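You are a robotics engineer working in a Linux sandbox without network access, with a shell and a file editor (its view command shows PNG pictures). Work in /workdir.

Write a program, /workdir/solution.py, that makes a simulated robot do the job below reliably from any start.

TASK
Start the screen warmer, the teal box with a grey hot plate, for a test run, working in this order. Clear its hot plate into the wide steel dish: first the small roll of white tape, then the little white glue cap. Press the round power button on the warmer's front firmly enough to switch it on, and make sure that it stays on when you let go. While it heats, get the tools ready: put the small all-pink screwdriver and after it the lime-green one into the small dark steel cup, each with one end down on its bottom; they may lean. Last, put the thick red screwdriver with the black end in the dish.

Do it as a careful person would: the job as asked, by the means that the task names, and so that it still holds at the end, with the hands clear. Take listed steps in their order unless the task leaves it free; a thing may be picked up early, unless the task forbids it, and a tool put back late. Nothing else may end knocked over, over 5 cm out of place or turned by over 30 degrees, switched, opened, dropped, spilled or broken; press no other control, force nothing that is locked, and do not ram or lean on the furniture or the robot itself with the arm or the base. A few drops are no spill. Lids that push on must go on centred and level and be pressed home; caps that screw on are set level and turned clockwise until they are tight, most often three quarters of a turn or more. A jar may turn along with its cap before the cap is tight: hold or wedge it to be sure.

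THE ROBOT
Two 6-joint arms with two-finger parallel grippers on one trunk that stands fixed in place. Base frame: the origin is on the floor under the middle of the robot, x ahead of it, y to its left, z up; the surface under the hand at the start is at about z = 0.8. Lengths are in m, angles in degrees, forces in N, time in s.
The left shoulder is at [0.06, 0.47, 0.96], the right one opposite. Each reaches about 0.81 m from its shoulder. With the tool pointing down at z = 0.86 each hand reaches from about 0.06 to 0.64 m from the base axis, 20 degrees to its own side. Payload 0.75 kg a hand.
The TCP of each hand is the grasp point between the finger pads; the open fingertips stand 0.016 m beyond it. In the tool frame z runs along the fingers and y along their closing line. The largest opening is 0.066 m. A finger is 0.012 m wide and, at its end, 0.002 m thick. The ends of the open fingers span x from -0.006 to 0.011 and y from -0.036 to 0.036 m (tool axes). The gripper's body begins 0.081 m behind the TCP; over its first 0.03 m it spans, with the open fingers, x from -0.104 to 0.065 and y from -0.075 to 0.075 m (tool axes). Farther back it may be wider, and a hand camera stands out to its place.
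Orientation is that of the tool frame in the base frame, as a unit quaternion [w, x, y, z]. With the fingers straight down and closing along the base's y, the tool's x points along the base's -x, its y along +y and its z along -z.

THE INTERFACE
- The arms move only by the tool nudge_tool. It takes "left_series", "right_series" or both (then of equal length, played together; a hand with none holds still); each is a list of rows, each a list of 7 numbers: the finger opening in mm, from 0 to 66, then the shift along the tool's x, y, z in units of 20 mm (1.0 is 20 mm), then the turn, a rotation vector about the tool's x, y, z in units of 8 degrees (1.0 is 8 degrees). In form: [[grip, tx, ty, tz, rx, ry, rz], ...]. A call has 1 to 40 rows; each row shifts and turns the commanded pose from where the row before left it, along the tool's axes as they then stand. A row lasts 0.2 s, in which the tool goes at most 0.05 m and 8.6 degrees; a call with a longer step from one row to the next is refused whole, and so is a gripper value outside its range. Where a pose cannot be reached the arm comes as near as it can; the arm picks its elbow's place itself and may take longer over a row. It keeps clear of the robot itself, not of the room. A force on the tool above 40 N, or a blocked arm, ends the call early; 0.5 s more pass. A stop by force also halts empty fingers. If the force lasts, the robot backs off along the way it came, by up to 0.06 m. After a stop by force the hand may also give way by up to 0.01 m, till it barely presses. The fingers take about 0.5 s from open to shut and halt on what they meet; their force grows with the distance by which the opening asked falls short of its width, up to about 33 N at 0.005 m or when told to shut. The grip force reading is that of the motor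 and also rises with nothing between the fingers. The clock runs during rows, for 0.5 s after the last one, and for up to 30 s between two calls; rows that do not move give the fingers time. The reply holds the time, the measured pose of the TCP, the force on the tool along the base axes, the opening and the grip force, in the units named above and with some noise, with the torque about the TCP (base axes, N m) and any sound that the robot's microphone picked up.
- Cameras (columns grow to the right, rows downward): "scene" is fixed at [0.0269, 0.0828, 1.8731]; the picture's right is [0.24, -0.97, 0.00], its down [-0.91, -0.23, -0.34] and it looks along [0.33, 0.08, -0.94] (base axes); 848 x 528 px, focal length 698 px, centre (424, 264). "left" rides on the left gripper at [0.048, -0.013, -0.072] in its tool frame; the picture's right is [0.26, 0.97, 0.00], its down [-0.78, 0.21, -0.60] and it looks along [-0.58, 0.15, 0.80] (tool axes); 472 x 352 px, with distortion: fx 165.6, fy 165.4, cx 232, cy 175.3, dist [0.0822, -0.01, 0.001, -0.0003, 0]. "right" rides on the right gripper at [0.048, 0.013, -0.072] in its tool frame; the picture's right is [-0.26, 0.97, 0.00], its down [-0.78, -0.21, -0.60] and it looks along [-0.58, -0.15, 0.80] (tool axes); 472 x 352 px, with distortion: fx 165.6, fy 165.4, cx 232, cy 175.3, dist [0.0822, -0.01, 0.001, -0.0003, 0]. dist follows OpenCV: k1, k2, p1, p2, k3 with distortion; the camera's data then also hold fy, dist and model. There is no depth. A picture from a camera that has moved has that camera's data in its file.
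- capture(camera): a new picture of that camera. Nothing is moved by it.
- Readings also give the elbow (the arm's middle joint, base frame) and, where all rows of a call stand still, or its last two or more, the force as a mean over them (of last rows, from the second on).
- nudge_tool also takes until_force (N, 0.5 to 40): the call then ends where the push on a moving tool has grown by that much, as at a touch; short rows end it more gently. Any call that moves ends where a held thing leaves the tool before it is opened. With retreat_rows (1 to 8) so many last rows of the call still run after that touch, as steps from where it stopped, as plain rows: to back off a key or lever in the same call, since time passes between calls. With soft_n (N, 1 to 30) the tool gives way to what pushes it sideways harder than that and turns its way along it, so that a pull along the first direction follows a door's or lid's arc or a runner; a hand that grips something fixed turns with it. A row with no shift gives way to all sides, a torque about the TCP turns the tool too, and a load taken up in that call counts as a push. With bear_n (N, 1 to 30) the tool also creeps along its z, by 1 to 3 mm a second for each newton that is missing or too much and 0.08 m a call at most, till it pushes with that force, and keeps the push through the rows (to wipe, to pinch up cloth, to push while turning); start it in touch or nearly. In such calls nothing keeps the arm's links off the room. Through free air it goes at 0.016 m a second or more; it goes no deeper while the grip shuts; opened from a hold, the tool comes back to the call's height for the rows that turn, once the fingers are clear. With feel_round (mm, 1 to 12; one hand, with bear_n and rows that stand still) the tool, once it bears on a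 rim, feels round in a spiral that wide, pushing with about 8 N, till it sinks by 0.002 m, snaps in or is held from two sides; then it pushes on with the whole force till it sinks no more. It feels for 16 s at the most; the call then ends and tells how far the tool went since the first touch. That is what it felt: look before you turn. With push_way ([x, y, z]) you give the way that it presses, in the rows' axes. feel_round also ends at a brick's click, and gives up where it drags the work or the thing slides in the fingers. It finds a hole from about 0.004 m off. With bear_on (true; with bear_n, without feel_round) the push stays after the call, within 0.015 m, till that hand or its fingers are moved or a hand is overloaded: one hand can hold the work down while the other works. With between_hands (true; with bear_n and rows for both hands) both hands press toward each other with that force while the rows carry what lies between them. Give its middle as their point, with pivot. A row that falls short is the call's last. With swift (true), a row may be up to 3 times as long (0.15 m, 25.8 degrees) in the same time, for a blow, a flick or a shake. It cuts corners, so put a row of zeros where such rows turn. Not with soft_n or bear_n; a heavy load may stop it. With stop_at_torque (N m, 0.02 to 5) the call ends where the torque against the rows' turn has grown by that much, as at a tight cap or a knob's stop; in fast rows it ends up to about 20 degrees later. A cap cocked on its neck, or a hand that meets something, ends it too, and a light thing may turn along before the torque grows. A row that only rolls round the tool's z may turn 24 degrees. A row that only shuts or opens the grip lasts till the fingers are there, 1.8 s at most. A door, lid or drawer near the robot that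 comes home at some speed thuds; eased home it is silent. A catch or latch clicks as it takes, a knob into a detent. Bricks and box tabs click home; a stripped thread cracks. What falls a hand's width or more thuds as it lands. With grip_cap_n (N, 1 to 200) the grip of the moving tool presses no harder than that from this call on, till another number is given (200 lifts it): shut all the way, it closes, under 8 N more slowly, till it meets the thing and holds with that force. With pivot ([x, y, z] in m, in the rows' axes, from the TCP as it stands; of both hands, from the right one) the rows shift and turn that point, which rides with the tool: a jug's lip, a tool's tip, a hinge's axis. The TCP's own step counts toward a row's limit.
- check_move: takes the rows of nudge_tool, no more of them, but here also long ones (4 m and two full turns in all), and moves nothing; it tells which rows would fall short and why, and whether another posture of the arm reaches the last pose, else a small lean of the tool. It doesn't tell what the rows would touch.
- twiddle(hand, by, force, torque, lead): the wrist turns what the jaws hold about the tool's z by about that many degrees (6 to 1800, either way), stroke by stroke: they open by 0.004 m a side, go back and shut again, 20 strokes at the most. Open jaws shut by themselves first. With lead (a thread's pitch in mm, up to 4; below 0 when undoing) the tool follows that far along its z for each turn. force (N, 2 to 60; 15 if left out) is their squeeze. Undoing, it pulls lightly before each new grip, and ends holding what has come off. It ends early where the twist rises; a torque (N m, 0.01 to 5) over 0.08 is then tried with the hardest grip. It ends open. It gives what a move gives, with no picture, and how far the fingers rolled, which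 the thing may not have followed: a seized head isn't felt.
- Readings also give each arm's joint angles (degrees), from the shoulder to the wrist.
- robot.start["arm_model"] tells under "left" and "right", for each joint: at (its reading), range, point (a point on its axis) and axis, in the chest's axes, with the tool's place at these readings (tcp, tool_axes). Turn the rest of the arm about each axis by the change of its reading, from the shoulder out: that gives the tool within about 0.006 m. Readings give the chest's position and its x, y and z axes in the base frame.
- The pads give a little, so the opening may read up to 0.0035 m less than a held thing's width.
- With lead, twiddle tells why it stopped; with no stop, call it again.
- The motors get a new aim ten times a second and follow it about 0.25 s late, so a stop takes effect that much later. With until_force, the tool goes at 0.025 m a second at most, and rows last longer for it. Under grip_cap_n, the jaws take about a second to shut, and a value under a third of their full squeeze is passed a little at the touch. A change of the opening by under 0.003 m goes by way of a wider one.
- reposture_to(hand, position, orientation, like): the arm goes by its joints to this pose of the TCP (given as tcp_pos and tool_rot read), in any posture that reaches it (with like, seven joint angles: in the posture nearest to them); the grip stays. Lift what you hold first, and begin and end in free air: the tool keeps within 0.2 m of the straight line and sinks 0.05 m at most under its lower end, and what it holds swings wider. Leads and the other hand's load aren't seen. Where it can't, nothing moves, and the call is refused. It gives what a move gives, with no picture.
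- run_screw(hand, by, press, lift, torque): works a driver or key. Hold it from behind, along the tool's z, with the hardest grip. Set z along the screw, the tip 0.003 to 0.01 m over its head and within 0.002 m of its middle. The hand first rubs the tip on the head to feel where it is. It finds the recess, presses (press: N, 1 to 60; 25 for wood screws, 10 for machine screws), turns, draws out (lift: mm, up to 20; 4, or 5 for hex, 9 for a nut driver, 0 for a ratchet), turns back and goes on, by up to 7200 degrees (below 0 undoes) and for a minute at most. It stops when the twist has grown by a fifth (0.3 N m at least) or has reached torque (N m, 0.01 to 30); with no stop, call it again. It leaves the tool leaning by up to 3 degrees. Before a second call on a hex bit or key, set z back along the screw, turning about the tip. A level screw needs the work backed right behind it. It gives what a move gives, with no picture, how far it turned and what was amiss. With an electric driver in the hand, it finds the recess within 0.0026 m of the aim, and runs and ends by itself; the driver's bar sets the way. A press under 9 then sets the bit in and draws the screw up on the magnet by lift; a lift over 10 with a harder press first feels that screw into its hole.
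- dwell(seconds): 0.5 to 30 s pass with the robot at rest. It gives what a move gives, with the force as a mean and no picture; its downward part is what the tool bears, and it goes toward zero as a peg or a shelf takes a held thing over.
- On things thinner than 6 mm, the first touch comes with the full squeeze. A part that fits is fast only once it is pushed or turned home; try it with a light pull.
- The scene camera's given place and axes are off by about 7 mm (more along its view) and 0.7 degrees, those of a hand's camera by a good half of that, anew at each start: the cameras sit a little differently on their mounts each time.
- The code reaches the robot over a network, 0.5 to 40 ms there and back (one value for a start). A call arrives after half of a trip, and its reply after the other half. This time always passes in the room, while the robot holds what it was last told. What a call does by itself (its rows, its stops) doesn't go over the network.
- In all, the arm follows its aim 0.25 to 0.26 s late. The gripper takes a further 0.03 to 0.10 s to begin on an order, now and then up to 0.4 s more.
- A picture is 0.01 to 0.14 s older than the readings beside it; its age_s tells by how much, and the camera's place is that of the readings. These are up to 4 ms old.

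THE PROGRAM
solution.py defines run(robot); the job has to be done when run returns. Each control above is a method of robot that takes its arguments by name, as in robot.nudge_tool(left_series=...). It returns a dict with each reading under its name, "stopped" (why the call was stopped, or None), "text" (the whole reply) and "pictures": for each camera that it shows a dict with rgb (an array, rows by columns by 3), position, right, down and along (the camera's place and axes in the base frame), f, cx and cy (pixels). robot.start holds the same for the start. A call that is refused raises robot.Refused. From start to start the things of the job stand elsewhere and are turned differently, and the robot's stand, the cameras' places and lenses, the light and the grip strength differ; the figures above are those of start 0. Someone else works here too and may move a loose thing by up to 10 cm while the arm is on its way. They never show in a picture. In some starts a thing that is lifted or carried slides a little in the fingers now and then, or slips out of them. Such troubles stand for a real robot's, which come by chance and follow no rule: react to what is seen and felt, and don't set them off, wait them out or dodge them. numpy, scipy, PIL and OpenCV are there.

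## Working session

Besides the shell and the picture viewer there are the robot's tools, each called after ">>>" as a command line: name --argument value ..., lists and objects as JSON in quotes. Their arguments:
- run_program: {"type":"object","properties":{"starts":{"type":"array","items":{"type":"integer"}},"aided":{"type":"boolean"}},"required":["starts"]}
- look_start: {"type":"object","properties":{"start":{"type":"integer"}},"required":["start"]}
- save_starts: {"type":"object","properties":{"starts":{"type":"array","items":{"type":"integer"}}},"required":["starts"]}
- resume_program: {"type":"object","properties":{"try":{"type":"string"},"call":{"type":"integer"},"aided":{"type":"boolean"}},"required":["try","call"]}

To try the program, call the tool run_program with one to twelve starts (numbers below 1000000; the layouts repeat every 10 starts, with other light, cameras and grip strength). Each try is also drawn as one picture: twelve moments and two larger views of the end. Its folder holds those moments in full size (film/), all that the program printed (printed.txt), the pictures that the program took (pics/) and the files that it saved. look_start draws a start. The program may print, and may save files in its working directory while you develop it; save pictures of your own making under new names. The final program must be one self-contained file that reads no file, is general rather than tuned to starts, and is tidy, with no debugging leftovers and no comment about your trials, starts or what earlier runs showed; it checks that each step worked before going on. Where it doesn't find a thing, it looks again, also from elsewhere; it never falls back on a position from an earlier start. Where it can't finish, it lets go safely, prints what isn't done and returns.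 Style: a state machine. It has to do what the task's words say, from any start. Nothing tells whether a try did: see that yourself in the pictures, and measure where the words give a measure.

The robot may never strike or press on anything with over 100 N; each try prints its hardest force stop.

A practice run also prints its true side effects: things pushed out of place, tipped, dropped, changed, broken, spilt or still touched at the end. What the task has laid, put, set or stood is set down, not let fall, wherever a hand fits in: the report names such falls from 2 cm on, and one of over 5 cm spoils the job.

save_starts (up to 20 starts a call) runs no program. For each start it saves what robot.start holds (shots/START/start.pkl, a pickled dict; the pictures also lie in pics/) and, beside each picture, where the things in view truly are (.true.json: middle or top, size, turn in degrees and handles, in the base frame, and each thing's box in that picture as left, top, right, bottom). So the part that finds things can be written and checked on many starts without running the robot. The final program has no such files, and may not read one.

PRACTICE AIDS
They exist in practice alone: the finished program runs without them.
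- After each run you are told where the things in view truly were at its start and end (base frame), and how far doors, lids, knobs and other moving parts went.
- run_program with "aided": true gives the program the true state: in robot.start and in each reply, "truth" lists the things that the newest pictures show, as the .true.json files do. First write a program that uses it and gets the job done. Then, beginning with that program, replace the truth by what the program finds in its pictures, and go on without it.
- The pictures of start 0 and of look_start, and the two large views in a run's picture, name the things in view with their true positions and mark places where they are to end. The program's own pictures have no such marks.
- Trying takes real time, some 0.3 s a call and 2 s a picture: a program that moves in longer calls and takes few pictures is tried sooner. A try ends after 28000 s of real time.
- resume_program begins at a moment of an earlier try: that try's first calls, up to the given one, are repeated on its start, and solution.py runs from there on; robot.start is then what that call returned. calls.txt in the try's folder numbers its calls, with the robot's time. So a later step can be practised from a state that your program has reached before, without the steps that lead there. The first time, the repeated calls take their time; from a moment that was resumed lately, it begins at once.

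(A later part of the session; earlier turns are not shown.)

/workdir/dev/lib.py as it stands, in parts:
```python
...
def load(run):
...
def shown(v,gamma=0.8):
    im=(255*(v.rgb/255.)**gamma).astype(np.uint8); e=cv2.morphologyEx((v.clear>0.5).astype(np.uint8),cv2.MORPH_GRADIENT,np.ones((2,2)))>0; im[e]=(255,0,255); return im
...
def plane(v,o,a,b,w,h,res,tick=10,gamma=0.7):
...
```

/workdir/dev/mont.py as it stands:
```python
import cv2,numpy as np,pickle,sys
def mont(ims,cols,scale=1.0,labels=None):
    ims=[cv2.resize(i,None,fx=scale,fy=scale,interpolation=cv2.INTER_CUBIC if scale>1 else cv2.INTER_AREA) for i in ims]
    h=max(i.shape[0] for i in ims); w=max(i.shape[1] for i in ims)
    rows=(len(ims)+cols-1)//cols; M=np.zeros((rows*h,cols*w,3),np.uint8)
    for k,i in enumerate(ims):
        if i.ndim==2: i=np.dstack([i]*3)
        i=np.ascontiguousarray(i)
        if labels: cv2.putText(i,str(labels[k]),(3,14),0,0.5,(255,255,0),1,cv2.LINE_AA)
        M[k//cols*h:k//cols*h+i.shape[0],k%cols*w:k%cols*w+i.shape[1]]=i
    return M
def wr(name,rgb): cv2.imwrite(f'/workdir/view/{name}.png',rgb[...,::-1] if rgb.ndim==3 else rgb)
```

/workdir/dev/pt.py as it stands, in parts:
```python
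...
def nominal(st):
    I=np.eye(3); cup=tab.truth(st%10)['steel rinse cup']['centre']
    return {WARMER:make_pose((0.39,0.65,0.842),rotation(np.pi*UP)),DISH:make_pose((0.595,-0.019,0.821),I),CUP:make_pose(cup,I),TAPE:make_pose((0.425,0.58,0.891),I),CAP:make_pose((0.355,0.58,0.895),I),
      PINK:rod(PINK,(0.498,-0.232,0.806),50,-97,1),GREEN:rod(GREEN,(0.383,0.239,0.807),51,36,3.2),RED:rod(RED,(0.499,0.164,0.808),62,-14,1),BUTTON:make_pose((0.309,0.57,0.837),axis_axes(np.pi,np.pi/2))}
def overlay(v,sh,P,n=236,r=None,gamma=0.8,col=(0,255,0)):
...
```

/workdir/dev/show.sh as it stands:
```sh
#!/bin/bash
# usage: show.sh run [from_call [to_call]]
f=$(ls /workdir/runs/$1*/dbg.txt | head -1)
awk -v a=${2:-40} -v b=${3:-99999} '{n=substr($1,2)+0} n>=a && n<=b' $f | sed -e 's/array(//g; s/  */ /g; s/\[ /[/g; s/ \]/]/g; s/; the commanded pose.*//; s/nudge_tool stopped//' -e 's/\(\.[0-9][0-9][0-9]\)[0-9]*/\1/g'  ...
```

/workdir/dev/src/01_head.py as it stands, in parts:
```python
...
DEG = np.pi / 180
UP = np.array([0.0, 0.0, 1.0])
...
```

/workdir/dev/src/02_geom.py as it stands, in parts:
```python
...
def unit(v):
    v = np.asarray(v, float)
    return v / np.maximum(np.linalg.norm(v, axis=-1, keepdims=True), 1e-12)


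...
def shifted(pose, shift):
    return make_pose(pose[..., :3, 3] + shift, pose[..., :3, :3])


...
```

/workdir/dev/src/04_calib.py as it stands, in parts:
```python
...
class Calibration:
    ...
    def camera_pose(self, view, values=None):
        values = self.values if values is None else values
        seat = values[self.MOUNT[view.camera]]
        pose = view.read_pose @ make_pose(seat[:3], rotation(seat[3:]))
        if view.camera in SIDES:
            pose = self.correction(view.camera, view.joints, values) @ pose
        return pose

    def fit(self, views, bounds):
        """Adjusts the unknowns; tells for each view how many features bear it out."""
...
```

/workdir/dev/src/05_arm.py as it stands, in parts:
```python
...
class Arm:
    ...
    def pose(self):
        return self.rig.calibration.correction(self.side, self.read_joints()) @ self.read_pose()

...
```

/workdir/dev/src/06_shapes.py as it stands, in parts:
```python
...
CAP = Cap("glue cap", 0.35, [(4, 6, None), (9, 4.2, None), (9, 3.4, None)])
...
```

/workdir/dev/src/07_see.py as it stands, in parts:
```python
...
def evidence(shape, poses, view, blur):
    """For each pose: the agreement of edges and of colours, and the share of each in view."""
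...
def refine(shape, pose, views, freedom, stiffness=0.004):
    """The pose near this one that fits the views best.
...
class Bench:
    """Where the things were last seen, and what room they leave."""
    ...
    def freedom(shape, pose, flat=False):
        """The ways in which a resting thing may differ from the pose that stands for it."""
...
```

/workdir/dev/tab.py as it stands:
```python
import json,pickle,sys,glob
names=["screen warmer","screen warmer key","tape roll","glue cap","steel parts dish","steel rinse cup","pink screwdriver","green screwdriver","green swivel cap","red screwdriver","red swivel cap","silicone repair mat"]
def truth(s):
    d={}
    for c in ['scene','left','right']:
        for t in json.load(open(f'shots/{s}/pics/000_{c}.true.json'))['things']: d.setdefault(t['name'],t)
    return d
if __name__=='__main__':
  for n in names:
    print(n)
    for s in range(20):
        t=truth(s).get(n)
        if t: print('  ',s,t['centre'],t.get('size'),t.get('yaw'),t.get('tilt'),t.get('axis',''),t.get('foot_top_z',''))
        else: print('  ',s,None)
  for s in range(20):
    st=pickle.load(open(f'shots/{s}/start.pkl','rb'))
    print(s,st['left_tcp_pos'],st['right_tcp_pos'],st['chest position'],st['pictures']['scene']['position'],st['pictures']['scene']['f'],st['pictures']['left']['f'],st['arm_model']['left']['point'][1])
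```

```bash
cd /workdir && cat > dev/t2.py <<'EOF'
exec(open('/workdir/dev/lib.py').read())
for run,a0,a1 in (('007_start0',59,81),('007_start1',60,93)):
  d,vs,rig=load(run); print(run)
  for i,(n,k,r) in enumerate(d['calls']):
    if a0<=i<a1 and n!='capture':
        rig.readings=r; a=rig.arms['left']; print(i+1,n[:5],len(k.get('left_series',[])),k.get('until_force',''),(a.pose[:3,3]*1e3).round(),r['left_force'],np.delete(r['left_joint angles'],2),'STOP' if r['stopped'] else '')
print(rig.arms['left'].chain.limits/DEG)
print(d['calls'][85][2]['text'])
EOF
python3 dev/t2.py
```

```text
007_start0
60 nudge 21  [513.  45. 916.] [4.3, -3.2, 6.5] [ 36.1  39.2  65.5  30.4  50.2 127.3] 
62 nudge 27  [602. -19. 886.] [7.0, -6.2, 6.5] [42.2 59.6 36.5 -0.6 38.6  4.7] 
64 nudge 2  [601. -19. 885.] [5.1, -4.2, 5.1] [42.2 59.6 36.6 -0.6 38.5  4.7] 
66 nudge 2  [600. -19. 877.] [11.9, -11.3, 4.8] [42.4 59.7 38.1 -0.6 37.   4.6] 
67 nudge 2  [597. -19. 873.] [-1.7, 3.1, -2.3] [42.5 59.7 38.7 -0.9 36.9  4.9] 
68 nudge 8 12 [597. -19. 871.] [7.1, -6.6, -0.7] [42.5 59.7 39.2 -1.  36.4  5. ] STOP
69 nudge 7 20 [597. -20. 867.] [-2.2, 0.8, -0.9] [42.5 59.7 40.1 -0.5 35.2  4.9] STOP
70 dwell 0  [597. -20. 867.] [-1.2, 0.7, 0.2] [42.5 59.7 40.1 -0.5 35.2  4.9] 
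71 nudge 8  [597. -20. 889.] [-8.7, 6.7, -7.1] [42.5 59.6 35.3 -0.4 41.3  4.9] 
73 nudge 27  [588. -13. 908.] [-25.0, 22.6, -2.2] [42.1 58.3 32.5  1.9 49.  16.2] STOP
74 dwell 0  [589. -13. 908.] [10.5, -9.4, 5.1] [42.1 58.4 32.6  1.9 48.7 16. ] 
75 nudge 8  [588. -13. 947.] [-23.1, 21.0, -2.9] [42.2 59.1 23.6  1.9 56.9 16.1] 
76 nudge 23  [588.  25. 885.] [-29.5, 25.5, -3.2] [40.5 58.  34.4 -0.8 56.  19.6] STOP
77 dwell 0  [588.  25. 885.] [-27.7, 22.9, -2.2] [40.5 58.  34.3 -0.8 56.  19.5] 
78 nudge 8  [588.  25. 924.] [-26.6, 24.1, -4.1] [40.5 58.7 25.4 -0.7 64.2 19.4] 
80 nudge 33  [486.  96. 940.] [-22.4, 18.9, -6.6] [39.2 50.7 32.4  6.9 97.4 55.3] STOP
81 dwell 0  [485.  96. 940.] [-19.3, 15.2, -5.6] [39.2 50.7 32.3  6.8 97.6 55.1] 
007_start1
61 nudge 27  [511.  44. 918.] [4.0, -1.9, 6.6] [ 37.   39.   65.5  27.1  50.4 123.8] 
63 nudge 28  [593.   4. 885.] [7.9, -5.8, 4.4] [ 40.3  58.3  36.3   4.7  47.8 -13.1] 
65 nudge 2  [593.   4. 884.] [-4.7, 3.0, 2.9] [ 40.3  58.4  36.3   4.7  47.8 -13.1] 
67 nudge 2  [590.   2. 880.] [-2.8, 2.6, 0.4] [ 40.6  58.4  37.    5.   47.3 -13.4] 
68 nudge 2  [589.   2. 879.] [9.4, -8.8, 1.9] [ 40.6  58.3  37.    5.3  47.5 -13.5] 
69 nudge 9 12 [588.   2. 878.] [-5.3, 4.9, -2.3] [ 40.6  58.4  37.3   5.5  47.3 -13.6] STOP
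70 nudge 9 20 [588.   2. 873.] [-7.1, 6.5, -1.7] [ 40.6  58.3  38.4   5.5  46.2 -13.6] STOP
71 dwell 0  [589.   2. 872.] [16.6, -14.0, 0.8] [ 40.6  58.3  38.8   5.4  45.6 -13.6] 
72 nudge 8  [587.   3. 893.] [1.4, -1.1, -7.0] [ 40.6  58.5  33.8   4.9  51.9 -13.1] 
74 nudge 28  [509.  39. 905.] [19.7, -15.5, -1.0] [ 37.4  41.8  62.2  26.2  53.2 125.5] 
76 nudge 28  [592.   3. 902.] [4.2, -3.6, 5.1] [ 40.3  57.8  33.9   4.8  50.7 -13. ] 
78 nudge 2  [591.   3. 899.] [-16.5, 14.7, 1.3] [ 40.5  58.1  33.9   4.3  50.8 -12.2] 
80 nudge 3  [594.   1. 886.] [6.8, -3.4, 6.0] [ 40.5  58.8  35.4   4.4  47.7 -12.2] 
81 nudge 2  [592.   0. 885.] [2.7, -1.2, 3.6] [ 40.7  58.8  35.4   4.3  47.7 -12. ] 
82 nudge 10 12 [591.   2. 859.] [-14.3, 13.7, -3.3] [ 40.7  60.   37.6   4.3  45.5 -12.4] STOP
83 nudge 13 12 [594.  -2. 844.] [2.8, -4.1, 5.0] [ 40.7  61.6  37.8   4.9  42.3 -12.7] 
84 nudge 9 12 [594.  -2. 832.] [-10.1, 9.3, -0.9] [ 40.7  61.9  40.    5.3  39.2 -13.1] STOP
85 nudge 3 20 [593.  -1. 832.] [5.5, -5.9, 2.1] [ 40.6  61.9  39.9   5.9  39.8 -14. ] 
86 nudge 3 20 [593.  -1. 831.] [14.5, -12.3, 0.9] [ 40.7  61.9  39.9   5.6  39.7 -13.3] STOP
87 nudge 3  [593.  -1. 832.] [-8.5, 7.9, -0.8] [ 40.7  61.9  39.8   5.3  39.8 -13.3] 
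88 nudge 14  [569.  23. 860.] [22.8, -20.2, -4.3] [ 40.4  50.4  56.2   6.   36.6 -14.3] 
89 nudge 27  [589.  62. 925.] [-26.2, 15.4, -2.4] [ 30.4  52.   41.3  29.1  60.6 122.9] 
91 nudge 40  [520.   0. 943.] [-1.7, 3.5, 2.2] [ 53.4  52.2  35.9 -28.3  68.4 -89. ] 
92 nudge 8  [511. -11. 930.] [2.4, -4.9, 5.4] [  56.7   52.4   40.4  -37.8   64.9 -115.3] 
[[-175.      175.    ]
 [-104.       70.    ]
 [  11.2242  178.    ]
 [-175.      175.    ]
 [   0.      126.    ]
 [-175.      175.    ]]
clock: 201.0
left_tcp_pos: [0.591, -0.0029, 0.832]
left_tool_rot: [0.311, 0.405, 0.852, -0.118]
left_force: [14.5, -12.3, 0.9]
left_wrist_torque: [0.34, 0.26, -0.04]
left_opening: 0.0319
left_grip_force: 10.8
left_joint angles: [40.7, 61.9, 0.0, 39.9, 5.6, 39.7, -13.3]
left_elbow: [0.282, 0.279, 1.0489]
right_tcp_pos: [0.1594, -0.6867, 1.078]
right_tool_rot: [0.001, 0.539, 0.842, 0.008]
right_force: [-0.3, -0.3, -0.1]
right_wrist_torque: [-0.01, -0.03, -0.01]
right_opening: 0.066
right_grip_force: 0.0
right_joint angles: [-66.1, -22.5, 0.0, 109.1, 0.9, 93.8, -0.9]
right_elbow: [0.0361, -0.4159, 1.2599]
left joints allow a turn about the tool's z of: [160.0, -190.0]
chest position: [0.0, -0.0001, 0.9599]
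chest axes: [[1.0, 0.0, 0.0], [0.0, 1.0, 0.0], [0.0, 0.0, 1.0]]
stopped in row 3 (left hand): the force on the tool changed by as much as was asked; the commanded pose now lies on the row's line, as far along as the tool got
```

```bash
cd /workdir && dev/show.sh 007_start1 36 41 'moved|follow|viewp'; cat > dev/t2.py <<'EOF'
exec(open('/workdir/dev/lib.py').read())
exec(open('/workdir/dev/pt.py').read())
d,vs,rig=load('007_start1'); N=nominal(1); P=shifted(N[CAP],np.array([0.0005,-0.0015,0.001]))
idx=(0,17,18,36,37,41,42,44,45,47,48)
ims=[overlay(vs[i],CAP,P,n=108,gamma=1) for i in idx]
for i in idx: print(i,evidence(CAP,P[None],vs[i],0)[...,0].round(2).tolist())
wr('a',np.vstack([cv2.resize(mont(ims,11,labels=idx),(1200,108)),cv2.resize(mont([shown(vs[i],1) for i in (36,37,47,48,33,34)],3),(1200,596))]))
EOF
python3 dev/t2.py
```

```text
[36 78s] match screen warmer 0.84 ([0.391, 0.648, 0.843]), [-0., 0., 1.])) [0, 1, 2, 3, 4, 5, 6, 7, 8, 9, 10, 11, 12, 13, 14, 15, 16]
[36 78s] match steel dish 0.43 ([0.593, -0.018, 0.820]), [0., 0., 1.])) [0, 1, 2, 3, 4, 5, 6, 7, 8, 9, 10, 11, 12, 13, 14, 15, 16]
[36 78s] match steel cup 0.41 ([0.426, 0.063 , 0.822]), [0., 0., 1.])) [0, 1, 2, 3, 4, 5, 6, 7, 8, 9, 10, 11, 12, 13, 14, 15, 16]
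[36 78s] match pink screwdriver 0.64 ([0.499, -0.228, 0.806]), [0.126 , 0.991, 0.014])) [0, 1, 2, 3, 4, 5, 6, 7, 8, 9, 10, 11, 12, 13, 14, 15, 16]
[36 78s] match lime-green screwdriver 0.64 ([0.377, 0.233, 0.808]), [-0.803, -0.594, 0.034])) [0, 1, 2, 3, 4, 5, 6, 7, 8, 9, 10, 11, 12, 13, 14, 15, 16]
[36 78s] match red screwdriver 0.48 ([0.493 , 0.165 , 0.808]), [-0.973, 0.229, 0.019])) [0, 1, 2, 3, 4, 5, 6, 7, 8, 9, 10, 11, 12, 13, 14, 15, 16]
[36 78s] table 0.799 0.801
[40 109s] match tape roll 0.48 ([0.425, 0.578, 0.894]), [0., 0., 1.])) [0, 17, 18]
[40 109s] match glue cap 0.29 ([0.354, 0.570, 0.889]), [0.831, -0.555, -0.017])) [0, 17, 18]
[40 109s] ===== NEXT tape roll
[41 109s] ===== FIND tape roll
0 [[0.27, 0.0], [1.0, 1.0]]
17 [[0.17, 0.6], [1.0, 1.0]]
18 [[0.0, 0.0], [0.0, 0.0]]
36 [[0.12, 0.84], [1.0, 1.0]]
37 [[0.0, 0.0], [0.0, 0.0]]
41 [[0.0, 0.0], [0.0, 0.0]]
42 [[0.31, 0.32], [1.0, 1.0]]
44 [[0.19, 0.39], [1.0, 1.0]]
45 [[0.14, 0.46], [1.0, 1.0]]
47 [[0.14, -0.01], [1.0, 1.0]]
48 [[0.16, 0.7], [1.0, 1.0]]
```

View /workdir/view/a.png

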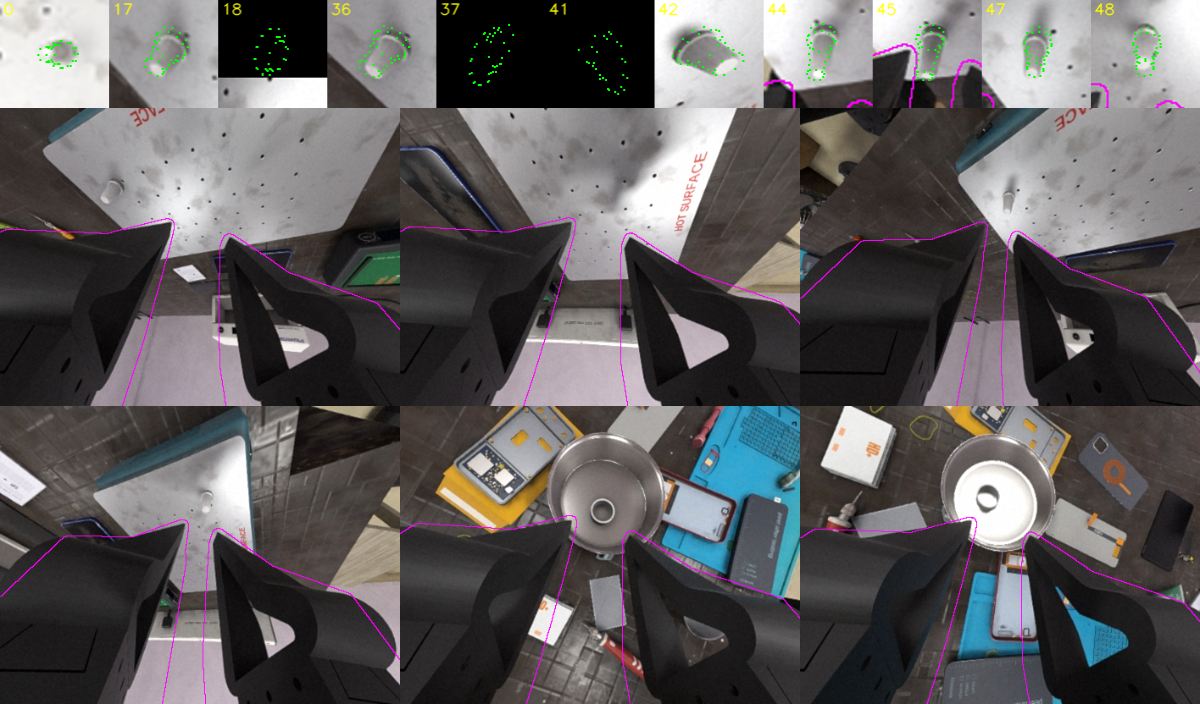

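```bash
cd /workdir && cat > dev/t2.py <<'EOF'
exec(open('/workdir/dev/lib.py').read())
exec(open('/workdir/dev/pt.py').read())
d,vs,rig=load('007_start1'); N=nominal(1); P=shifted(N[CAP],np.array([0.0005,-0.0015,0.001]))
V=[vs[i] for i in (17,36,42,44,45)]
P,q=refine(CAP,P,V,Bench.freedom(CAP,P)); print(P[:3,3],q)
ims=[]
def side(v,P):
    c=P[:3,3]; h=unit((v.position-c)*[1,1,0]); s=np.cross(UP,h); el=np.degrees(np.arcsin(unit(v.position-c)[2])); print(v.index,'elev',el,evidence(CAP,P[None],v,0)[0,:,0])
    return plane(v,c,s,-UP,0.024,0.04,0.0001,tick=5,gamma=1)
ims=[side(v,P) for v in V]
d,vs,rig=load('004'); rig.calibration.values[:]=0; rig.calibration.fit(vs[:17],(np.array([0.2,-0.8]),np.array([1.1,1.0])))
for v in vs: v.pose=rig.calibration.camera_pose(v)
V=[vs[i] for i in (17,19,20,21,22)]; P=shifted(N[CAP],np.array([0.004,-0.002,0])); P,q=refine(CAP,P,V,Bench.freedom(CAP,P)); print(P[:3,3],q)
ims+=[side(v,P) for v in V]
ims=[np.clip((i.astype(float)-np.median(i))*2.5+128,0,255).astype(np.uint8) for i in ims]
wr('a',mont(ims,5))
EOF
python3 dev/t2.py
```

```text
[0.357  0.5778 0.8963] 0.4396715307127475
17 elev 52.87605410555441 [0.2424 0.8085]
36 elev 45.419301247952546 [0.2071 0.8372]
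42 elev 49.93330993399771 [0.3526 0.2174]
44 elev 41.48673320483944 [0.3503 0.6298]
45 elev 35.37962412216929 [0.348  0.5707]
[0.3589 0.578  0.8955] 0.6393289614843093
17 elev 80.91119259595598 [0.454 1.   ]
19 elev 50.494905320865676 [0.4702 0.9815]
20 elev 43.17518183165462 [0.528 1.   ]
21 elev 36.49303255798232 [0.3509 0.3461]
22 elev 42.19828641662115 [0.4496 0.9604]
```

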